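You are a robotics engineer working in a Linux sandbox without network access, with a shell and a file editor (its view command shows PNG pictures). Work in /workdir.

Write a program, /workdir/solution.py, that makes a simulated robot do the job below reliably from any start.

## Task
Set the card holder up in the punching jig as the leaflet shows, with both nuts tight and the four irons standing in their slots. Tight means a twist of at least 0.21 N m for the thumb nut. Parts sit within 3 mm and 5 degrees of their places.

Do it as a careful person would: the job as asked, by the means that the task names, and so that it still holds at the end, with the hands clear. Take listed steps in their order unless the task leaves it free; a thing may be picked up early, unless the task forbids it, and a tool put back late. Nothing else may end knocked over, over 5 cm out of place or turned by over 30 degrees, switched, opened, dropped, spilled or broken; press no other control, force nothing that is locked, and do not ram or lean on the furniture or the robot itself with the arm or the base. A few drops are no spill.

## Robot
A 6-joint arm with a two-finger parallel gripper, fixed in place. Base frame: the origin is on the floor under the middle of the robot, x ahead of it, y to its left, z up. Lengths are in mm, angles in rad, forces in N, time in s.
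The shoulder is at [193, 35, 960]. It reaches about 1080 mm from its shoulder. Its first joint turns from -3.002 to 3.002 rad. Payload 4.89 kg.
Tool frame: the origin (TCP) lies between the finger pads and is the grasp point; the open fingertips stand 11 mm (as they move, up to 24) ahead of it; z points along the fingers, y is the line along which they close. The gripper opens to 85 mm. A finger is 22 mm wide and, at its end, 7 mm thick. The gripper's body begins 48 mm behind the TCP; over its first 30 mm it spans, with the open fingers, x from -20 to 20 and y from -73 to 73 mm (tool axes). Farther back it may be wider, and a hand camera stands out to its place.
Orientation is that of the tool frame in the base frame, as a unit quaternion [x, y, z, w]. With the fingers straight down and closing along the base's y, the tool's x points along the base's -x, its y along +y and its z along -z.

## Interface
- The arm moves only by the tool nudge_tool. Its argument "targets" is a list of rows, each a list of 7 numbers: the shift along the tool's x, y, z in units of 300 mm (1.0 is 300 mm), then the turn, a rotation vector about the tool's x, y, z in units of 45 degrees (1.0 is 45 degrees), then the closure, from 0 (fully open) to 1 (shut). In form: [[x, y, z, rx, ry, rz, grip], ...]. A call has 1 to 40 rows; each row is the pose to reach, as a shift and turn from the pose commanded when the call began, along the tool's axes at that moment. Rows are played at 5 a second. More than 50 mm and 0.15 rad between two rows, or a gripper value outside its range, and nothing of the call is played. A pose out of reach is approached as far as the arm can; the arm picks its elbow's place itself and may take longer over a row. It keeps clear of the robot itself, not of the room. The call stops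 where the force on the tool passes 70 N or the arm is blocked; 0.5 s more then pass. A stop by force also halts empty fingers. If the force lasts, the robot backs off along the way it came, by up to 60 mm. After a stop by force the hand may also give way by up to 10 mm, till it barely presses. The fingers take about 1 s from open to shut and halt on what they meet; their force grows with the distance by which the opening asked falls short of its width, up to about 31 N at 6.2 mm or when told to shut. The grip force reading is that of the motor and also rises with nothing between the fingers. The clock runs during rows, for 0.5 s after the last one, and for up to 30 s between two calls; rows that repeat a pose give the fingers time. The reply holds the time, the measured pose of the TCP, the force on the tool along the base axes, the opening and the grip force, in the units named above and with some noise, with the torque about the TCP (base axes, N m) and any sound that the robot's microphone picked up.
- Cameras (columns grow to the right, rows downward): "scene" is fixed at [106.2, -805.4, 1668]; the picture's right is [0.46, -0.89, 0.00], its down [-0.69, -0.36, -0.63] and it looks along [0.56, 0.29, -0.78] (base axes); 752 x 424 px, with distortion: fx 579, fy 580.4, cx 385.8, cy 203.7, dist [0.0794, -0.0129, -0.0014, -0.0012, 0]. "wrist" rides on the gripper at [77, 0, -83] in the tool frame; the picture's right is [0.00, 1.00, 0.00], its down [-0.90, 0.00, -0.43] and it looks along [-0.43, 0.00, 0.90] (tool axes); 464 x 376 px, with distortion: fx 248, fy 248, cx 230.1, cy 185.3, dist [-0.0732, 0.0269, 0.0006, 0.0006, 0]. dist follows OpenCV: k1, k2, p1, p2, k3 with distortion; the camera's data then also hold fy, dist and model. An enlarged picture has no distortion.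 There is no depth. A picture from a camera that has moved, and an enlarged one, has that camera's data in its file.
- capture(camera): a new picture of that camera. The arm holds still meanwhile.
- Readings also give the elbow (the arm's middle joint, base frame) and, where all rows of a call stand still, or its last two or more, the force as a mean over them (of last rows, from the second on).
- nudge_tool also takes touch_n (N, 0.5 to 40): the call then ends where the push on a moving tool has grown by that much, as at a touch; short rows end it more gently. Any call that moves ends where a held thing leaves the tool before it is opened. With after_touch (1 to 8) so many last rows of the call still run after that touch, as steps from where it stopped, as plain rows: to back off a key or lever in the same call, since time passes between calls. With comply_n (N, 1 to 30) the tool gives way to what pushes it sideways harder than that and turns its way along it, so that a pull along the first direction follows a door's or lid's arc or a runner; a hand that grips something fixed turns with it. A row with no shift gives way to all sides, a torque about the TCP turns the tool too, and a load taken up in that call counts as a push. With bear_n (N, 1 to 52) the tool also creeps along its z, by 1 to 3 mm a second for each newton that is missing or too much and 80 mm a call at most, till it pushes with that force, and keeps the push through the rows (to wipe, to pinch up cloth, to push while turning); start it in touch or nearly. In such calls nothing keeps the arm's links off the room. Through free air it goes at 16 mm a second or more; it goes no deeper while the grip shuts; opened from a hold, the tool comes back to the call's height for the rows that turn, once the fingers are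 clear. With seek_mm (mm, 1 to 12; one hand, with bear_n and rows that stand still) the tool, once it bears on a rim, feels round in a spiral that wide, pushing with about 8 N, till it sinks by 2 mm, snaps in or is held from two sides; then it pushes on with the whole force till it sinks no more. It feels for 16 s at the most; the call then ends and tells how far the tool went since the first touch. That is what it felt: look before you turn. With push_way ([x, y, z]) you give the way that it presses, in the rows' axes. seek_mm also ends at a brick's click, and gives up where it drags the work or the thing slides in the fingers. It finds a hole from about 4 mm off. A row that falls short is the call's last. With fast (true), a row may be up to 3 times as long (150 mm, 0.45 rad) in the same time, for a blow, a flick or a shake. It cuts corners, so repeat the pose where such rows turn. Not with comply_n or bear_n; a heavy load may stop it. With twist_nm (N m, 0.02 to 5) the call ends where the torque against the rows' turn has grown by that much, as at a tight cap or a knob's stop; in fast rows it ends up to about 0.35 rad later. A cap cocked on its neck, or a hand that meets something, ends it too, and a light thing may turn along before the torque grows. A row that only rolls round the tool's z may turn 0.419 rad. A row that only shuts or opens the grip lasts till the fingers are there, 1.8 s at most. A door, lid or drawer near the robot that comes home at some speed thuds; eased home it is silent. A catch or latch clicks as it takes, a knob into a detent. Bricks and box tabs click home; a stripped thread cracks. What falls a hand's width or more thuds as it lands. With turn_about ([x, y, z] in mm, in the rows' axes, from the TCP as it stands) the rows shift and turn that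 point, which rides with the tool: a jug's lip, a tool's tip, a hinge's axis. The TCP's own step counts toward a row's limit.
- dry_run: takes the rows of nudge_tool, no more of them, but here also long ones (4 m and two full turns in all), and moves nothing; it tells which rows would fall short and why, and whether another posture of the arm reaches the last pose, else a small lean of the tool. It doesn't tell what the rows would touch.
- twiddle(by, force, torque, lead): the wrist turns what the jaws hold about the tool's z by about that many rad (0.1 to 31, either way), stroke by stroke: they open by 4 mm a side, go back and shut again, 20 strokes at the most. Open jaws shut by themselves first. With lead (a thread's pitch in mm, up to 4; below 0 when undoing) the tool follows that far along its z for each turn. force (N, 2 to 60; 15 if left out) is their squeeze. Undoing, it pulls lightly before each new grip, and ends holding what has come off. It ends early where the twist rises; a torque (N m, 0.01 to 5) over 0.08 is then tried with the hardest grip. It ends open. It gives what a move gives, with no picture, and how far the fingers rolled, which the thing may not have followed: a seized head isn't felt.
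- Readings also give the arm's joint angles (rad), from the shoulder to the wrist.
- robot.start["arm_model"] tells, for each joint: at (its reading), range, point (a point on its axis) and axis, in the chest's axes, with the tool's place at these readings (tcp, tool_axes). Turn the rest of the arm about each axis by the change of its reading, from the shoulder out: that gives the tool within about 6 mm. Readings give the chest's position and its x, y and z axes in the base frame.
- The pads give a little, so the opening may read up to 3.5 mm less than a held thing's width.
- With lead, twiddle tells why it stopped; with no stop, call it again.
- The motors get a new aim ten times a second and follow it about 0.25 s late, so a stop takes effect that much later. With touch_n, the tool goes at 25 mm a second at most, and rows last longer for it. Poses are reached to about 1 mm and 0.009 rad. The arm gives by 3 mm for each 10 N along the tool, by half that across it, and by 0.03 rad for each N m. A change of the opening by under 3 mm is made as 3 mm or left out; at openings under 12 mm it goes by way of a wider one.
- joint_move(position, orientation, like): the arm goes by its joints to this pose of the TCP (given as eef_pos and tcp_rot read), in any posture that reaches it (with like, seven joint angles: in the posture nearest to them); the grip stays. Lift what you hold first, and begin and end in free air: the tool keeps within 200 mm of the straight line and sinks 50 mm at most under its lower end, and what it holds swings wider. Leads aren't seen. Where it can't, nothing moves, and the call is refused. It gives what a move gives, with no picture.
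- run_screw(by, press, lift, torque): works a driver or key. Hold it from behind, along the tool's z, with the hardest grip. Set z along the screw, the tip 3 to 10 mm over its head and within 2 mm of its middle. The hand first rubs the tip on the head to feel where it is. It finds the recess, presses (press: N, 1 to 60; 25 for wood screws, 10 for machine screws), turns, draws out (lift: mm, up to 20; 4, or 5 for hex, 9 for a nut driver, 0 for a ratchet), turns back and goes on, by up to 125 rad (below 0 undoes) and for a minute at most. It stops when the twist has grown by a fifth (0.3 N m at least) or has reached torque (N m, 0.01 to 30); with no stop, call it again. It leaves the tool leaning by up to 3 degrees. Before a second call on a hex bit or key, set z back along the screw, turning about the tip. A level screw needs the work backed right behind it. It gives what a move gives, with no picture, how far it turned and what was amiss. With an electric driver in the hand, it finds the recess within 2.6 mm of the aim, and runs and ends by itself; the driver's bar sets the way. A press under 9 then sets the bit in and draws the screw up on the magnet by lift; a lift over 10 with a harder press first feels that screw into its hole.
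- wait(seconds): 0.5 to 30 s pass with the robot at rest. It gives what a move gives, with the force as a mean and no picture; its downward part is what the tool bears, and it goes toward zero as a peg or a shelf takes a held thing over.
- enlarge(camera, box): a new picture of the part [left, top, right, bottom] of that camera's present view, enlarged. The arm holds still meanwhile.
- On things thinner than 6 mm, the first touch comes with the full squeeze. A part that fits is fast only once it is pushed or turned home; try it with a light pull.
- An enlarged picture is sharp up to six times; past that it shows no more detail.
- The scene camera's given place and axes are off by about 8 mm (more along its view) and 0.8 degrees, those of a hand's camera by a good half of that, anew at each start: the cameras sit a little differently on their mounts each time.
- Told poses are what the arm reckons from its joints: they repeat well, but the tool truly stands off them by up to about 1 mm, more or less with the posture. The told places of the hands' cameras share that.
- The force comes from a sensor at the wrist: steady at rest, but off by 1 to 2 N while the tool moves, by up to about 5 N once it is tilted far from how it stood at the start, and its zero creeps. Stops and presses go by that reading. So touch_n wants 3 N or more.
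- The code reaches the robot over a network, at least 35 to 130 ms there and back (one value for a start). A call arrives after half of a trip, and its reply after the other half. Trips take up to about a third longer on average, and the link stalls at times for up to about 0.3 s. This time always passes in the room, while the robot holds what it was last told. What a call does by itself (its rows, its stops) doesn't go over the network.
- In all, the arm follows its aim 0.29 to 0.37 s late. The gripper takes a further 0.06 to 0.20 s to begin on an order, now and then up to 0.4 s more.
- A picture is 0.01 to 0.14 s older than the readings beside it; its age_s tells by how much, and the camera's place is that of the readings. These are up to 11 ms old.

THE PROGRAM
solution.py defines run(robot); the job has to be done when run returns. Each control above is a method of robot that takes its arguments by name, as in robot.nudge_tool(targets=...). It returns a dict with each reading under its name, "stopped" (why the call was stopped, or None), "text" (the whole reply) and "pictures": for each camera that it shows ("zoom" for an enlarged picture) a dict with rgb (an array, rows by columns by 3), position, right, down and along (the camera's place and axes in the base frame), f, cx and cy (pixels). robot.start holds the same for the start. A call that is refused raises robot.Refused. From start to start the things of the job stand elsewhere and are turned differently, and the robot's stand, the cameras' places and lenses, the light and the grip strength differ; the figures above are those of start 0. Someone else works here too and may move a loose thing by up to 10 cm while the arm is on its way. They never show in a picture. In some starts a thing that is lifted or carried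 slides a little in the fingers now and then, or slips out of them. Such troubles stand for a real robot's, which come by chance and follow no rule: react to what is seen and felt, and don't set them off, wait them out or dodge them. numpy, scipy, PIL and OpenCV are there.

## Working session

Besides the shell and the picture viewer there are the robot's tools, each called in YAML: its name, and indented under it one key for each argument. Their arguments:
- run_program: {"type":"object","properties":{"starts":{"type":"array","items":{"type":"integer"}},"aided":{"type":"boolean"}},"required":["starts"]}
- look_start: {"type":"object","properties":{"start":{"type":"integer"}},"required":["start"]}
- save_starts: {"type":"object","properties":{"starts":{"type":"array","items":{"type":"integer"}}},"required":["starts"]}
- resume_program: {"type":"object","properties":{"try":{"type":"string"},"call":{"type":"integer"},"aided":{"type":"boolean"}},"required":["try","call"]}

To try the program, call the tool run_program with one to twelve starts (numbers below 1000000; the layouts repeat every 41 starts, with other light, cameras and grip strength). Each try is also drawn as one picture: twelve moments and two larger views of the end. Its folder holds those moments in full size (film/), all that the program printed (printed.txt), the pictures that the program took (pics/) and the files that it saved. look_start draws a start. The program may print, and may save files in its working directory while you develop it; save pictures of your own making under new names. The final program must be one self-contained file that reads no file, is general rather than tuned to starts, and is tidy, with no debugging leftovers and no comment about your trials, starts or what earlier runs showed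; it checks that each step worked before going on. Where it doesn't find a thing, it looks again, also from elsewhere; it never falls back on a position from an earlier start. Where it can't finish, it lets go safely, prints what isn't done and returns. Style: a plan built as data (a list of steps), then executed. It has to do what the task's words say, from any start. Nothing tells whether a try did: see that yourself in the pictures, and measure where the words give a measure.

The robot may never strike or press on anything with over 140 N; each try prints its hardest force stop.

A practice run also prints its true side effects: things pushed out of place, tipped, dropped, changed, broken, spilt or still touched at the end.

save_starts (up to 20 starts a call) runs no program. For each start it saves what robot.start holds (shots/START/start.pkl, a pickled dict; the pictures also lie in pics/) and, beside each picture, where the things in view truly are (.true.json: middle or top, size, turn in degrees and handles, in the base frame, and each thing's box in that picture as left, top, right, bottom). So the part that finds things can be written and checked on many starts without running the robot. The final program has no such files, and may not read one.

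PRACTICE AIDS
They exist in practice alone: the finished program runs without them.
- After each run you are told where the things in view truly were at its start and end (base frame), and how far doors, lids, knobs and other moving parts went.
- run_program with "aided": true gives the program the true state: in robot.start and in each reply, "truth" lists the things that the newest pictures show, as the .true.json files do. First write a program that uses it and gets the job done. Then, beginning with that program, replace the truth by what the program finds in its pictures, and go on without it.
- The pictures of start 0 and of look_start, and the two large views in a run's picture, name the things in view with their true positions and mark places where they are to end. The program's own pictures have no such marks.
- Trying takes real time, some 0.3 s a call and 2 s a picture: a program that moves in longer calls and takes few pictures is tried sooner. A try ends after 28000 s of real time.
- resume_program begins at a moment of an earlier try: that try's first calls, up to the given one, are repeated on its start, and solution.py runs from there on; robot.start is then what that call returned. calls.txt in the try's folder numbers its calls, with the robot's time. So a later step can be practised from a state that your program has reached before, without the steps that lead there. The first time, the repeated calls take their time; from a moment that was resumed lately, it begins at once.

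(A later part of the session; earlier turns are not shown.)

```bash
cd /workdir && cat src/g_work.py
```

```text
# ---------------------------------------------------------------- the work

TRIES = 12
# Attempts to seat a part: the push, and how far the aim is shifted ahead of the camera and aside.
PROBES = ((5, 0, 0), (7, 0, 0), (7, 1.3, 0), (7, -1.3, 0), (7, 0, 1.1), (7, 0, -1.1), (9, 2.7, 0), (9, -2.7, 0), (9, 4.1, 0), (9, -4.1, 0))


class Worker(Bench):
    """The steps of the plan."""

    # -------- choosing grasps

    def unease(self, tool, gap, tops, sweep=(0,)):
        """Small for an upright pose with room round the hand and with the wrist near its middle."""
        if not self.arm.reaches(raised(tool, 70)) or abs(tool[2, 1]) > 0.45:
            return 100.0
        worst = 0.0
        for each in (tool @ level(0, 0, 0, turn) for turn in sweep):
            points = self.hand(each, gap)
            upper = points[(points - each[:3, 3]) @ each[:3, 2] < -40]
            room = min(clearance(points, tops, 5), upper[:, 2].min() - self.table - 8)
            worst = max(worst, 0.5 * max(0, 16 - room) + 0.2 * self.arm.wrist_turn(each) ** 2)
        return worst + 3 * lean_of(tool) ** 2

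    def seats(self, step):
        seat = self.places[JIG] @ (self.plate_shift if step.kind.is_iron() else np.eye(4)) @ step.seat
        return [seat @ level(0, 0, 0, turn) for turn in np.arange(0, 6, step.kind.period or math.pi)]

    def spare_seats(self, part):
        """Where the pad lay there is room to put a part down: an iron flat, a nut nearer to upright or else as it lies."""
        kind, lie = part.kind, tilt_of(part.pose)
        spot = self.places[LEATHER_TRAY] @ level(*PAD.homes[0][:2], TRAY_FLOOR - LEATHER_TRAY.height)
        falls = kind.falls if kind.is_iron() else [(1.75 if lie > 2.2 else 0, 0)] + [(lie, 0)] * fallen(part.pose)
        return [spot @ level(0, 0, 0, yaw) @ kind.resting(tilt, roll + more)
                for yaw in np.arange(0, 6, math.pi if kind.period else math.pi / 4)
                for tilt, roll in falls for more in ((0, math.pi) if tilt else (0,))]

    def landing(self, kind, seats, hold, but=None):
        """The easiest and most upright of these seats for a part that is held so, after its unease."""
        def unease(tool):
            sweep = (-1.2, 0, 1.2) if kind is NUT and lean_of(tool) < 0.1 else (0,)
            return self.unease(tool, kind.grip.release, self.obstacles(but, on_jig=lean_of(tool) > STEEP), sweep)

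        return min(((unease(seat @ np.linalg.inv(hold)) + 5 * tilt_of(seat), seat) for seat in seats), key=BY_SCORE)

    def best_grasp(self, part, seats):
        """The easiest pose of the tool for taking the part to one of these seats, after its unease."""
        kind, grip = part.kind, part.kind.grip
        tops, close_by = self.obstacles(but=part), self.surroundings(part)
        turns = np.arange(0, 6.2, math.pi if kind.period else math.pi / 6 if part.on_side() else math.pi / 12)
        shifts = (0, -8, 8, -16, 16) if part.astray and kind.tray is LEATHER_TRAY else (0,)
        if fallen(part.pose):
            rounds, shifts = [np.arange(-1.05, 0.7, 0.15)], (0, -9, 9, 18, 30) if kind.is_iron() else (0,)
        else:
            rounds = [(-0.45, 0.45)] if part.astray and kind.height < 3 else [(lean,) for lean in (0, 0.12, 0.24, 0.36, 0.48)]
        best, landings = (math.inf, None), {}
        for leans in rounds:
            for lean, turn, shift in product(leans, turns, shifts):
                tool = part.grasp(turn, lean, shift)
                hold, opening = part.hold(tool), part.opening(tool)
                unease = (self.unease(tool, opening, tops) + 12 * abs(lean) * (not fallen(part.pose)) + 0.1 * abs(shift)
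                          + 0.2 * (opening - grip.opening) + 0.1 * abs(wrap(heading(tool) - heading(self.arm.aim))))
                if part.astray and unease < best[0]:
                    unease += 4 * max(0, 3 - clearance(carry(tool, fingertip_points(opening, grip.width)), close_by, 2))
                    unease += 2 * max(0, 3 - clearance(self.hand(tool, opening), tops, 5))
                    unease += sum(8 if tool[:3, 2] @ each[:3, 2] > 0.98 else 5
                                  for each in part.blocked if apart(tool, each) < 9 and abs(tool[:3, 1] @ each[:3, 1]) > 0.9)
                if unease < best[0]:
                    key = tuple(hold.round(1).flat)
                    landings[key] = landings.get(key) or self.landing(kind, seats, hold, but=part)
                    best = min(best, (unease + landings[key][0], tool), key=BY_SCORE)
            if best[0] < 5:
                break
        return best

    # -------- taking

    def approach(self, part, tool):
        """Hover over the part and see it. Returns the tool's pose for the grasp, or None if the part is no longer there."""
        arm, kind, was = self.arm, part.kind, part.pose
        arm.opening = part.opening(tool)
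        if fallen(was):
            self.travel(raised(tool, 35))
            return tool
        hover, over_irons = raised(tool, kind.grip.depth + 32), self.table + 160
        if kind.tray is IRON_TRAY and hover[2, 3] < over_irons - 20 and not part.astray:
            self.travel(at_height(hover, over_irons))
            if self.tray_has_moved(kind.tray):
                return None
        self.travel(hover)
        if arm.aim[2, 3] > hover[2, 3] + 1 and clearance(self.hand(hover, arm.opening), self.obstacles(but=part), 5) > 8:
            self.move(hover, stride=8, touch_n=5)
        view = self.look(carry(was, kind.outline.points), 8)
        pose, share = locate([view], kind.outline, was, kind.slop(), 14, 0.2 if kind.period else 0)
        if share > kind.sure - 0.1 * part.astray:
            part.pose = upright(pose, kind.neck) if kind.sway else pose
            return part.pose @ seen_from(was, tool) if apart(pose, was) < 8 else None
        if part.astray or not self.tray_has_moved(kind.tray):
            part.lost_near = was
        return None

    def descend(self, tool, within, spare=0.0):
        """Bring the open fingers down to this pose, or onto what lies at most so far above it."""
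        arm = self.arm
        way = UP - tool[:3, 1] * tool[2, 1]
        over = level(*(way * (arm.aim[2, 3] - tool[2, 3]) / way[2])) @ tool
        self.move(over, stride=10)
        arm.settle(over, (0, 0, 20), within)
        met = arm.move(level(*(way * (spare + 3))) @ tool, stride=4, touch_n=6) if spare else None
        met = met or arm.move(tool, stride=1.5 if spare else 4, touch_n=3 if spare else 6)
        if met and arm.pose[2, 3] > tool[2, 3] + spare:
            raise Trouble("the fingers met something on their way down")

    def grips(self, part):
        arm, width = self.arm, part.kind.grip.width
        widest = width + (ASKEW if part.kind is NUT and part.on_side() else 2.2)
        return arm.lost_at is None and max(width - 4.2, 0.85 * width, arm.opening + 1) < arm.gap < widest

    def pick(self, part, tool):
        arm, kind, grip = self.arm, part.kind, part.kind.grip
        part.lost_near, part.blocked = part.pose, (*part.blocked, tool)
        self.descend(tool, 0.6, max(2.5, grip.depth - kind.height + 3) if part.astray else 0)
        arm.lost_at, part.blocked = None, ()
        arm.fingers(max(0.0, grip.width - grip.squeeze))
        if not self.grips(part):
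            raise Trouble(f"the fingers missed the {kind.name}")
        self.loose.remove(part)
        self.held, self.hold, part.lost_near = part, part.hold(arm.pose), None
        self.move(raised(arm.aim, 32), stride=10)

    def fetch(self, part, step):
        """Take the part. One that has fallen over goes by way of the leather tray if it cannot go straight to its seat."""
        for _ in range(8):
            if part.lost_near is not None:
                self.hunt(part, self.places[JIG] @ step.seat)
                if self.sits(part.pose, step):
                    return
            seats, spare = self.seats(step), self.spare_seats(part)
            unease, tool = self.best_grasp(part, seats)
            relay = fallen(part.pose) and (part.kind is NUT or unease > 5.5 and apart(part.pose, spare[0]) > 120)
            if relay:
                unease, tool = self.best_grasp(part, spare)
            tool = self.approach(part, tool)
            if tool is not None:
                self.pick(part, tool)
                if not relay:
                    return
                self.put_down(spare)
        raise Trouble(f"the {part.kind.name} does not stay in sight")

    # -------- placing

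    def see_held(self):
        """Measure how the part sits in the fingers: as it was taken, or else slid down in them.
        Of one that was taken up lying, the camera can tell little more than the grasp does."""
        arm, kind, guess = self.arm, self.held.kind, self.arm.pose @ self.hold
        shape, steep = kind.shape_in_hand(self.hold), lean_of(self.hold) > STEEP
        views = [self.look(carry(guess, shape.points), 8)]
        about = level(*carry(arm.pose, (0, 0, tip_reach(arm.gap) - kind.grip.depth / 2)), heading(arm.pose))
        tip, turn = 0.004 if kind is WASHER else 0.03, 0.03 if kind.period and not kind.front else 0
        if steep:
            pose, share = refine(views, shape, guess, (0.3, 1, 1, 0.01, 0.006, 0), 2.5, about)
        else:
            pose, share = locate(views, shape, guess, (2, 1, 0.15, tip / 3, tip, turn), 10, 0, about)
            slides = [refine(views, shape, raised(guess, -drop), (0.1, 1, 4, tip / 3, 2 * tip, turn), 4, about)
                      for drop in np.arange(0, kind.purchase(), 4)]
            slid, slid_share = max(slides, key=lambda fit: fit[1] - 0.004 * (guess - fit[0])[2, 3])
            ahead, drop = abs((pose - guess)[:3, 3] @ about[:3, 0]), (guess - slid)[2, 3]
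            if drop > -1 and slid_share > share + (max(-0.25, -0.07 * ahead) if ahead > 1.4 else 0.2 if drop < 4 else 0.05):
                pose, share = slid, slid_share
        if not self.grips(self.held) or (share < kind.sure - 0.15 and not steep):
            raise Trouble(f"the {kind.name} is not in the fingers as it should be")
        if share > SEEN - 0.05:
            self.hold = seen_from(arm.pose, pose)

    def lead_in(self, step):
        """How far over its seat a part first meets its guides."""
        return step.kind.guide + step.kind.height - step.seat[2, 3]

    def bring(self, step):
        """Hold the part just over its guides. Returns the tool's pose that puts it on its seat."""
        arm, lead = self.arm, self.lead_in(step)

        def goal():
            seat, pose = self.landing(self.held.kind, self.seats(step), self.hold)[1], arm.pose @ self.hold
            return seat @ seen_from(upright(pose, step.kind.height) if tilt_of(pose) < 0.02 else pose, arm.pose)

        self.travel_to_jig(lambda: raised(goal(), lead + 10))
        if arm.aim[2, 3] > goal()[2, 3] + lead + 25:
            self.see_held()
            self.move(at_height(goal(), arm.aim[2, 3]), stride=10)
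            self.move(raised(goal(), lead + 12), stride=5, touch_n=5)
            self.glance_at_jig()
        self.see_held()
        return goal()

    def insert(self, step, goal, push):
        """Lower the part onto its guides and down them. Returns how far over its seat it came to rest."""
        arm = self.arm
        mouth = raised(goal, self.lead_in(step) + 4)
        self.move(at_height(goal, max(arm.aim[2, 3], mouth[2, 3])), stride=10)
        if not arm.move(mouth, stride=2.5, touch_n=4):
            arm.settle(mouth, carry(self.hold, (0, 0, -step.kind.height)), 0.22)
            arm.move(raised(goal, -2.5), stride=1.5, touch_n=push)
        if not self.grips(self.held):
            raise Trouble(f"the {step.kind.name} has left the fingers")
        return arm.pose[2, 3] - goal[2, 3]

    def seat(self, step):
        """Put the held part on its seat. Where it catches, try again a little to one side."""
        for push, ahead, aside in PROBES:
            goal = self.bring(step)
            short = self.insert(step, moved_by(goal, ahead, aside), push)
            if short < step.kind.slack:
                return
            self.move(raised(self.arm.aim, max(0, self.lead_in(step) - short) + 8), stride=5)
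        raise Trouble(f"the {step.kind.name} does not go onto its seat")

    def lean_iron(self, step):
        """An iron cannot balance on its tip. Set against the wall of its slot that is nearer to its place, it stays nearly upright."""
        across = (self.arm.pose @ self.hold)[:2, 1]
        slot_off = (self.places[JIG] @ (self.plate_shift @ step.seat - step.seat))[:2, 3]
        self.move(level(*math.copysign(2.7, -slot_off @ across) * across, 0) @ self.arm.aim, stride=0.9)

    def release(self):
        """Open the fingers. Until it is seen again, the part counts as lost."""
        arm, part = self.arm, self.held
        if arm.lost_at is None:
            part.pose = arm.pose @ self.hold
        part.lost_near = part.pose if arm.lost_at is None else arm.lost_at
        self.held = None
        self.loose.insert(0, part)
        arm.fingers(max(part.kind.grip.release, min(FULL_GAP, arm.gap + 4)))
        self.move(raised(arm.aim, part.kind.grip.depth + 32), stride=15)

    def put_down(self, seats):
        """Set the held part on the easiest of these seats. Where it meets a holder's rim, try again a little to one side."""
        arm = self.arm
        seated = self.landing(self.held.kind, seats, self.hold)[1] @ np.linalg.inv(self.hold)
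        for goal in (moved_by(seated, ahead, aside) for _, ahead, aside in PROBES[1:]):
            self.travel(raised(goal, 12))
            if not arm.move(raised(goal, 8), stride=4, touch_n=4):
                arm.move(raised(goal, -4), stride=1.5, touch_n=3)
            if arm.lost_at is not None or arm.pose[2, 3] < goal[2, 3] + HOLDER_DEPTH - 2:
                break
        self.release()

    def sits(self, pose, step):
        off, (shift, twist) = seen_from(self.places[JIG] @ step.seat, pose), step.kind.play
        return (np.linalg.norm(off[:2, 3]) < shift and abs(off[2, 3]) < 2.5 and tilt_of(off) < 0.15
                and (not step.kind.period or abs(wrap(yaw_of(off), step.kind.period)) < twist))

    def confirm(self, step):
        """See that the part sits in its place. Returns its pose."""
        kind = step.kind
        if lean_of(self.arm.aim) > STEEP:
            self.travel(self.vantage((self.places[JIG] @ step.seat)[:3, 3], JIG.height + step.seat[2, 3] + 60))
        for _ in range(2):
            seat = self.places[JIG] @ step.seat
            view = self.look(carry(seat, kind.outline.points), 8)
            pose, share = locate([view], kind.outline, seat, kind.slop(), 10, 0)
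            if share - tinge(view, kind, pose) > kind.sure - 0.1 and self.sits(pose, step):
                return pose
            self.glance_at_jig()
        raise Trouble(f"the {kind.name} does not sit in its place")

    def lay(self, step):
        part = self.held or next(part for part in self.loose if part.kind is step.kind)
        if not self.held:
            self.fetch(part, step)
        if self.held:
            self.seat(step)
            if step.kind.is_iron():
                self.lean_iron(step)
            self.release()
            part.pose = self.confirm(step)
        if step.kind is PLATE:
            off = seen_from(self.places[JIG] @ step.seat, part.pose)
            self.plate_shift = level(*off[:2, 3], 0, yaw_of(off))
        self.loose.remove(part)
        self.seated.append(step)

    def smooth(self, step):
        """Feel both ends of a flat part. An end that hangs on a stud is stroked off it."""
        self.places[JIG] = self.follow(JIG)[0]
        seat = self.places[JIG] @ step.seat
        for side in (-1, 1):
            if self.feel(carry(seat, (28 * side, -3, 0)), seat[:3, :3] @ (-3 * side, 0, -2.5)) > FLAT:
                raise Trouble(f"the {step.kind.name} does not lie flat")

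    def gauge(self, step):
        """See from two sides how the clamped plate has come to lie on the jig."""
        self.places[JIG] = jig = self.follow(JIG)[0]
        views = []
        for aside in (-60, 60):
            self.travel(self.vantage(jig[:3, 3], 190, 0, aside))
            views.append(self.look(carry(jig, JIG.outline.points), 8))
        jig, jig_share = refine(views, JIG.outline, jig, SLIDING, 3)
        plate, plate_share = refine(views, PLATE.outline, jig @ step.seat, SLIDING, 3)
        if min(jig_share, plate_share) > SEEN and apart(plate, jig) < 2.5:
            self.places[JIG], self.plate_shift = jig, seen_from(jig, plate) @ np.linalg.inv(step.seat)

    # -------- the nuts

    def see_nut(self, step):
        """Hover over a nut on its stud. Returns the tool's pose for turning it, and how far it stands over its seat."""
        self.arm.opening, grasp = NUT.grip.opening, grasp_of(NUT)

        def seat():
            return self.landing(NUT, self.seats(step), np.linalg.inv(grasp))[1]

        self.travel_to_jig(lambda: raised(seat() @ grasp, NUT_RUN + 26))
        views = [self.look(carry(seat(), NUT.outline.points), 12)]
        fits = [refine(views, NUT.outline, raised(seat(), rise), (0.3, 0.3, 4, 0, 0, 0), 3) for rise in (0, NUT_RUN / 2, NUT_RUN)]
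        pose, share = max(fits, key=lambda fit: fit[1])
        if share < SEEN:
            raise Trouble("the nut is not on its stud")
        return at_height(seat(), pose[2, 3]) @ grasp, (pose - seat())[2, 3]

    def run_down(self, step):
        """Spin the nut down until it is about to bear. One that bears before the other is on may rock the plate."""
        why = None
        for _ in range(8):
            tool, rise = self.see_nut(step)
            if rise < 2 * THREAD_PITCH or (why and "twist" in why and rise < NUT_RUN / 2):
                return
            self.descend(tool, 0.35)
            why = self.arm.twiddle(by=2 * math.pi * min(2.5, rise / THREAD_PITCH - 0.6), force=15, torque=TIGHT, lead=THREAD_PITCH)
        raise Trouble("the nut does not go down")

    def wind(self, step, sweep, pace, torque):
        """Turn the nut by strokes of the wrist until it answers with this torque. Returns how far over its seat it stood last."""
        arm = self.arm
        for _ in range(16):
            tool, rise = self.see_nut(step)
            wrist = arm.wrist_turn(tool)
            turns = np.clip(wrist + np.arange(-sweep / 2, sweep / 2, pace), -WRIST_RANGE, WRIST_RANGE) - wrist
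            self.descend(tool @ level(0, 0, 0, turns[0]), 0.35)
            slack = arm.twist
            arm.fingers(0)
            why = arm.play([arm.aim @ level(0, 0, THREAD_PITCH * turn / (2 * math.pi), turn) for turn in turns - turns[0]], twist_nm=torque)
            firm = (why and "torque" in why) or abs(arm.twist - slack) > min(torque, TIGHT_ENOUGH)
            arm.fingers(NUT.grip.opening)
            self.move(raised(arm.aim, 30), stride=15)
            if firm:
                return rise
        raise Trouble("the nut does not come to a stop")

    def screw_home(self, step):
        self.wind(step, 2.4, 0.1, SNUG)

    def tighten(self, step):
        """The pads hold best just past a flat of the knurl, so a stroke is longer than from one flat to the next."""
        if self.wind(step, 0.7, 0.02, TIGHT) > NUT_RUN / 2:
            raise Trouble("the nut has stopped too high")

    # -------- the plan

    def put_away(self):
        """Put down what the hand holds: an iron held from above in its holder, anything else in the leather tray."""
        part = self.held
        if part.kind.is_iron() and lean_of(self.hold) < STEEP:
            return self.put_down([part.home, part.home @ level(0, 0, 0, math.pi)])
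        self.put_down(self.spare_seats(part if lean_of(self.hold) > STEEP else replace(part, pose=part.home)))

    def recover(self, afresh):
        """Get the hand free after a step went wrong; to start afresh, put down what it holds."""
        arm = self.arm
        if self.held and not self.grips(self.held):
            arm.lost_at = arm.pose if arm.lost_at is None else arm.lost_at
            return self.release()
        if not self.held and arm.opening < arm.gap + 1:
            arm.fingers(min(FULL_GAP, arm.gap + 8))
        arm.move(raised(arm.aim, 40), stride=10)
        if self.held and afresh:
            self.put_away()

    def perform(self, step):
        """Do a step, trying again where it goes wrong. Returns whether it is done."""
        action = {"survey": lambda _: self.survey(), "lay": self.lay, "start": self.lay, "stand": self.lay,
                  "smooth": self.smooth, "run down": self.run_down, "screw home": self.screw_home,
                  "tighten": self.tighten, "retighten": self.tighten, "gauge": self.gauge}[step.action]
        for count in range(TRIES):
            try:
                action(step)
                return True
            except self.setbacks as trouble:
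                print(f"{step}: {trouble}")
                with suppress(*self.setbacks):
                    self.recover(afresh=count % 2)
        return False

    def withdraw(self):
        arm = self.arm
        with suppress(*self.setbacks):
            if self.held:
                self.put_away()
        with suppress(self.robot.Refused):
            arm.move(at_height(arm.aim, max(arm.aim[2, 3], min(self.table + 250, arm.ceiling(arm.aim)))), stride=20)


def run(robot):
    worker = Worker(robot)
    for index, step in enumerate(PLAN):
        if not worker.perform(step):
            print("Not done: " + "; ".join(map(str, PLAN[index:])))
            break
    worker.withdraw()
```

```bash
cd /workdir && cat src/e_things.py
```

```text
# ---------------------------------------------------------------- the things

USUAL_BENCH = 750.0
TRAY_FLOOR = 5.0
HOLDER_DEPTH = 27.0
STUD = (54.55, -14.0)
STUD_TOP = 36.4
SLEEVE_TOP = 40.1
THREAD_PITCH = 1.25
NUT_TOP = 54.8
NUT_RUN = 8.0           # from resting on the stud to tight
STEEP = 0.55            # a lean of the hand beyond this is for parts that have fallen over
ASKEW = 11.0            # how much wider a lying nut may be than its head
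SNUG = 0.12             # N m at which a nut bears
TIGHT = 0.3             # N m that the nuts are given
TIGHT_ENOUGH = 0.245    # N m that will do where the fingers slip first; 0.21 is asked


def patch(half_x, half_y, z, at=(0, 0), spacing=14.0):
    """Points all over a level rectangle."""
    xs, ys = (np.linspace(-half, half, math.ceil(2 * half / spacing) + 1) for half in (half_x, half_y))
    return np.array([(at[0] + x, at[1] + y, z) for x in xs for y in ys])


def relief(*blocks):
    """Close points on the tops of blocks, each given by its middle, half its length and width, and its top."""
    return np.concatenate([patch(half_x, half_y, z, (x, y), 4.0) for x, y, half_x, half_y, z in blocks])


def rim(half_x, half_y):
    return [block for side in (-1, 1) for block in ((side * (half_x - 2), 0, 2, half_y, 0), (0, side * (half_y - 2), half_x, 2, 0))]


@dataclass(frozen=True, eq=False)
class Fixture:
    """The jig or a tray."""
    name: str
    outline: Outline
    height: float
    score: float        # the least that a true sighting gets
    relief: np.ndarray


@dataclass(frozen=True)
class Grip:
    width: float
    opening: float      # on the way in
    release: float      # on letting go
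    depth: float        # of the fingertips under the top face
    squeeze: float = FULL_GAP
    offset: float = 0.0     # along the part's y
    turn: float = 0.0       # of the hand from the part's x


@dataclass(frozen=True, eq=False)
class Kind:
    name: str
    outline: Outline
    half: tuple         # half its length and width
    height: float
    period: float       # the turn after which it is the same again; 0 if it is round
    grip: Grip
    tray: Fixture
    homes: tuple        # where the tray keeps it: x and y, and its top's height over the bench
    slack: float        # how far over its seat it may be let go
    guide: float = STUD_TOP     # the top of what guides it to its seat
    front: Outline = None       # what the hand camera sees of it in the fingers
    crest: np.ndarray = None    # its highest points
    body: Solid = None          # all of it, if it can fall over
    falls: tuple = ()           # the tilts and rolls at which it then lies
    neck: float = 0.0           # how far under its top it is then gripped
    sway: float = 0.0           # how far it may lean where it stands
    play: tuple = (2.5, 0.07)   # how far it may seem shifted and turned from its seat
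    sure: float = 0.4           # the least agreement at which it counts as seen
    warmth: tuple = (-9, 9)     # the range of its log ratio of red to blue

    def top(self):
        return patch(*self.half, 0) if self.crest is None else self.crest

    def hull(self):
        return np.concatenate([self.top(), patch(*self.half, -self.height)])

    def purchase(self):
        """How far it can slide down in the fingers before it leaves them."""
        return self.grip.depth + self.top()[:, 2].max()

    def is_iron(self):
        return self.height > 100

    def slop(self):
        """How it may differ from a guess where it stands."""
        return 3, 3, 0.4, self.sway, self.sway, 0.04 if self.period else 0

    def shape(self, pose):
        """What is to be seen of it from above when it lies so."""
        return self.body if fallen(pose) else self.outline

    def shape_in_hand(self, hold):
        """What is to be seen of it when it is held so."""
        askew = abs(hold[1, 1]) < 0.7 if self.is_iron() else lean_of(hold) > STEEP
        return self.body if askew and self.body else self.front or self.outline

    def resting(self, tilt=0.0, roll=0.0):
        """Its pose from the spot under its middle, with its foot the way of x if it is tilted."""
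        pose = stepped(np.eye(4), (0, 0, 0, 0, -tilt, 0)) @ level(0, 0, self.height / 2, roll)
        return raised(pose, -carry(pose, self.body.points if self.body else self.hull())[:, 2].min())


def fallen(pose):
    return tilt_of(pose) > 0.5


def pocket_outline():
    xs = np.linspace(47, -47, 24)
    return joined([line((-50, 19, 0), (-50, -19, 0), 4, 4, 1.5), line((-50, -19, 0), (50, -19, 0), 4, 5, 1.5),
                   line((50, -19, 0), (50, 19, 0), 4, 4, 1.5), curve(np.c_[xs, 15 - 4 * np.cos(xs * math.pi / 50), 0 * xs], 1.5)])


def iron_front(blade):
    """The edges of an iron seen along its blade, of which this is half the width."""
    edges = [((x, -half, z), (x, half, z), spacing)
             for x, half, z, spacing in ((4, 2.8, -1, 0.8), (-4, 3.2, -1, 0.8), (-4, 1.2, -60, 0.6), (-blade, 1.2, -70.3, 0.6))]
    for side in (-1, 1):
        edges += [((-4, 4 * side, -37), (-4, 4 * side, -55), 2), ((-4, 3.8 * side, -57.5), (-4, 2.4 * side, -65), 1.5),
                  ((-blade, 1.8 * side, -72), (-blade, 1.8 * side, -92), 2.5)]
    return joined([line(a, b, spacing, face=(-1, 0, 0)) for a, b, spacing in edges]).tinted(*ANY_STEP)


def iron_body(blade):
    return Solid([slabs((4, 4, 0), (4, 4, -56.5), (4, 3.3, -60.5)),
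                  slabs((4, 3.3, -60.5), (blade, 1.8, -70.3), (blade, 1.8, -94), (blade - 0.5, 0.5, -104.5))], 2.0, ANY_STEP)


def iron(name, blade, places):
    handle = Solid([slabs((4, 4, -0.8), (4, 4, -36))], 1.2, ANY_STEP, [box(4, 4, 1.2, 0.8, (0, 0, -0.8))], cut=-35)
    return Kind(name, handle, (blade, 4), 105, math.pi,
                Grip(8, 18, 20, 26), IRON_TRAY, tuple((x, -49, 110) for x in places), 12.0, SLEEVE_TOP, iron_front(blade),
                body=iron_body(blade), falls=((math.pi / 2, 0), (math.pi / 2, math.pi / 2)), neck=22, sway=0.04, play=(4.6, 0.25), sure=0.58,
                warmth=(-9, 0.15))


ANY_STEP = [sign * np.array(tint) for tint in ((0.4, 0.4, 0.4), (1, 0, -1), (1, -1, 0)) for sign in (1, -1)]
BRASS, GREEN, YELLOW = (0, 1.2, -0.6), (0, 0.7, 0), (0, 1, -1)
SLEEVES = [((side * 45.5, 19, 0), 5.37, 10.47) for side in (-1, 1)] + [((side * 16, -28, 0), 14.45, 5.38) for side in (-1, 1)]
STUD_TOPS = joined([ring(3.4, 16, (side * STUD[0], STUD[1], STUD_TOP - 0.5)) for side in (-1, 1)]).tinted((0.7, 0, 0))

JIG = Fixture("punching jig", box(84.9, 54.9, 4, 5, wall=13).tinted((-1, 1.1, 0)), 14, 0.55,
              relief((0, 0, 85, 55, 0), *((x, y, 3, 3, 23) for x in (-36, 36) for y in (-37, 37)),
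                     *((side * STUD[0], STUD[1], 3, 3, STUD_TOP) for side in (-1, 1))))
LEATHER_TRAY = Fixture("leather tray", box(194.3, 64.3, 8, 12, wall=12).tinted((0.5, 0, 0)), 12, 0.77,
                       relief(*rim(194, 64), *((x, 0, 5, 24, 1) for x in (-28, 28)), *((x, 0, 5, 11, 0.5) for x in (97, 153))))
IRON_TRAY = Fixture("iron tray", box(149.3, 79.3, 8, 12, wall=12).tinted((0.5, 0, 0)), 12, 0.77,
                    relief(*rim(149, 79), (-70, 10, 50, 5, -1), (-70, 52, 30, 4, -1), *((x, -45, 4, 4, 1) for x in (-115, -65)),
                           *((x, -49, half, 8, 20) for x, half in ((-15, 12), (30, 16), (75, 12), (120, 16)))))

PAD = Kind("punching pad", joined([box(50, 32, 5, 3, wall=wall) for wall in (0, 10)]).tinted((0, 0, 1)), (50, 32), 10, math.pi,
           Grip(64, 78, 72, 7.5), LEATHER_TRAY, ((-125, 0, 15),), 7.0, warmth=(-9, 0.35))
BACK = Kind("tan back panel", box(50, 34, 4, 5, wall=1.5).tinted((1, 0, -1)), (50, 34), 2, math.pi,
            Grip(68, 80, 75, 5, squeeze=3), LEATHER_TRAY, ((0, 0, 15),), 2.5, warmth=(0.85, 9))
POCKET = Kind("brown pocket panel", pocket_outline().tinted((0, -1, 0), (1, -1, 0)), (50, 19), 2, 2 * math.pi,
              Grip(31, 48, 36, 4.3, squeeze=3, offset=-3.5), LEATHER_TRAY, ((125, 0, 14.5),), 3.8, warmth=(0.45, 9))
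PLATE = Kind("clear guide plate",
             Solid([slabs((x, y, 0), (x, y, -20.6), at=at) for at, x, y in SLEEVES], 2.5, [GREEN, YELLOW],
                   [box(x - 1.72, y - 1.72, 2, 0.7, at).hollow() for at, x, y in SLEEVES]),
             (66, 34), 26.1, 2 * math.pi, Grip(20, 34, 30, 1.5, offset=2, turn=math.pi / 2), IRON_TRAY, ((-70, 30, 35.6),), 3.0,
             crest=np.concatenate([patch(x, y, 0, at) for at, x, y in SLEEVES] + [patch(8, 8, 15.3, (0, 2))]))
WASHER = Kind("fibre washer", ring(9, 32, wall=4).tinted((1, -1.2, 0)), (7, 7), 4, 0,
              Grip(18, 30, 23, 5), IRON_TRAY, ((-115, -45, 17), (-65, -45, 17)), 10.0)
NUT = Kind("thumb nut", joined([ring(13.6, 40), ring(4.45, 16).hollow()]).tinted(BRASS), (11, 11), 31, 0,
           Grip(28, 40, 40, 12), IRON_TRAY, ((50, 35, 36), (110, 35, 36)), 2.5,
           front=joined([ring(13.6, 40), ring(4.45, 16).hollow(), ring(8, 14, (0, 0, -31), arc=2.4)]).tinted(BRASS),
           body=Solid([drum(13.7, 0, -12), drum(8, -12, -31)], 1.5, [YELLOW]), falls=((1.28, 0), (math.pi, 0)), neck=6, play=(4, 0))
NARROW = iron("narrow stitching iron", 7, (-15, 75))
WIDE = iron("wide stitching iron", 11, (30, 120))
KINDS = (PAD, BACK, POCKET, PLATE, WASHER, NUT, NARROW, WIDE)

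# The leaflet leans back behind the iron tray; these points, in that tray's frame, cover it with some room to spare.
LEAFLET = np.array([(x, 95 - 0.2 * x + back, min(265, 1.37 * back) - IRON_TRAY.height)
                    for x in range(-140, 341, 20) for back in range(0, 241, 15)])


@lru_cache(maxsize=None)
def hand_points(gap):
    """Points on the hand and its camera, in the tool's frame."""
    fingers = [patch(half_x, out / 2, z, (0, side * (gap + out) / 2))
               for side in (-1, 1) for half_x, out, z in ((11, 8, tip_reach(gap)), (11, 10, 3), (14, 22, -15), (14, 26, -32))]
    body = [patch(*section) for section in ((20, max(55, gap / 2 + 31), -48), (38, 60, -80), (42, 45, -115), (42, 42, -150))]
    return np.concatenate(fingers + body + [patch(28, 25, z, (72, 0)) for z in (-62, -100)])


@lru_cache(maxsize=None)
def fingertip_points(*gaps):
    """Close points on the ends of the fingers at these openings, in the tool's frame."""
    return np.concatenate([patch(11, 3.5, tip_reach(gap) - back, (0, side * (gap / 2 + 3.5)), 4.0)
                           for gap in gaps for side in (-1, 1) for back in (0, 8, 16, 24)])


def clearance(points, tops, slack):
    """The least room between these points and the things under these tops."""
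    return float(np.maximum(cdist(points[:, :2], tops[:, :2]) - slack, points[:, 2:] - tops[:, 2]).min(initial=99))


@lru_cache(maxsize=None)
def pinch(width, lean, below, above):
    """The leaning tool's pose when its pads reach so far below the origin, and are centred on it up to so far above."""
    tool = tool_at((0, 0, 0), 0, lean)
    pad = carry(tool, [(x, 0, tip_reach(width) - back) for x in range(-11, 12) for back in range(37)])
    lowest = pad[:, 2].min()
    return level(-pad[pad[:, 2] < lowest + below + above, 0].mean(), 0, -below - lowest) @ tool


def grasp_of(kind, turn=0.0, lean=0.0, shift=0.0):
    """The tool's pose in the frame of an upright part, turned, leaning and shifted along the part so."""
    grip = kind.grip
    return level(shift, grip.offset, 0, grip.turn + turn) @ pinch(grip.width, lean, grip.depth, kind.top()[:, 2].max())


@dataclass(eq=False)
class Part:
    """One of the loose things."""
    kind: Kind
    home: np.ndarray                # its place in the tray
    pose: np.ndarray                # where it was last seen or let go
    astray: bool = False            # it lies elsewhere than at home
    lost_near: np.ndarray = None    # where it went missing, as long as it has to be looked for
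    hunts: int = 0                  # how often it has been looked for since
    blocked: tuple = ()             # poses of the tool that the fingers could not get down to

    def on_side(self):
        return fallen(self.pose) and tilt_of(self.pose) < 2.6

    def opening(self, tool):
        """Of the fingers on the way in. What lies on its side is wider any other way than square across."""
        return self.kind.grip.opening + ASKEW * (self.on_side() and abs(tool[:3, 1] @ self.pose[:3, 2]) > 0.2)

    def grasp(self, turn, lean, shift):
        """The tool's pose for taking it."""
        kind, tilt, foot = self.kind, tilt_of(self.pose), -self.pose[:3, 2]
        if not fallen(self.pose):
            return self.pose @ grasp_of(kind, turn, lean, shift)
        askew = self.on_side() and abs(math.sin(turn)) > 0.2
        neck = carry(self.pose, (0, 0, -kind.height / 2 if askew else -kind.neck - shift))
        girth = kind.grip.width / 2 * math.sin(tilt) + kind.neck * max(0.0, -math.cos(tilt))
        return level(*neck, math.atan2(foot[1], foot[0]) + turn) @ pinch(kind.grip.width, lean, min(girth - 1.3, 8), girth)

    def hold(self, tool):
        """Its pose in the frame of the tool that takes it, turned so that its -x side faces the hand camera if that makes no odds."""
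        x, y, _ = -carry(seen_from(self.pose, tool), CAMERA_PLACE)
        turn, period = math.atan2(y, x), math.pi if self.on_side() else self.kind.period
        return seen_from(tool, self.pose @ level(0, 0, 0, turn - wrap(turn, period) if period else turn))


@dataclass(frozen=True, eq=False)
class Step:
    action: str
    kind: Kind = None
    seat: np.ndarray = None     # in the jig's frame
    where: str = ""

    def __str__(self):
        return " ".join(filter(None, (self.action, "the", self.where, self.kind.name if self.kind else "bench")))


def on_stud(side, z):
    return level(side * STUD[0], STUD[1], z, math.pi / 2)


SIDES = (("left", -1), ("right", 1))
PLATE_SEAT = level(0, 0, SLEEVE_TOP)
PLAN = [
    Step("survey"),
    *(Step(action, PAD, level(0, 0, 10)) for action in ("lay", "smooth")),
    Step("lay", BACK, level(0, 0, 12)),
    *(Step(action, POCKET, level(0, -14.4, 14)) for action in ("lay", "smooth")),
    Step("lay", PLATE, PLATE_SEAT),
    *(Step("lay", WASHER, on_stud(side, 23.5), where) for where, side in SIDES),
    *(Step(action, NUT, on_stud(side, NUT_TOP + rise), where)
      for where, side in SIDES for action, rise in (("start", NUT_RUN), ("run down", 1))),
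    *(Step(action, NUT, on_stud(side, NUT_TOP), where) for action in ("screw home", "tighten", "retighten") for where, side in SIDES),
    Step("gauge", PLATE, PLATE_SEAT),
    *(Step("stand", NARROW, level(side * 45.5, 19, 117, math.pi / 2), where) for where, side in SIDES),
    *(Step("stand", WIDE, level(side * 16, -28, 119), where) for where, side in SIDES),
]
```

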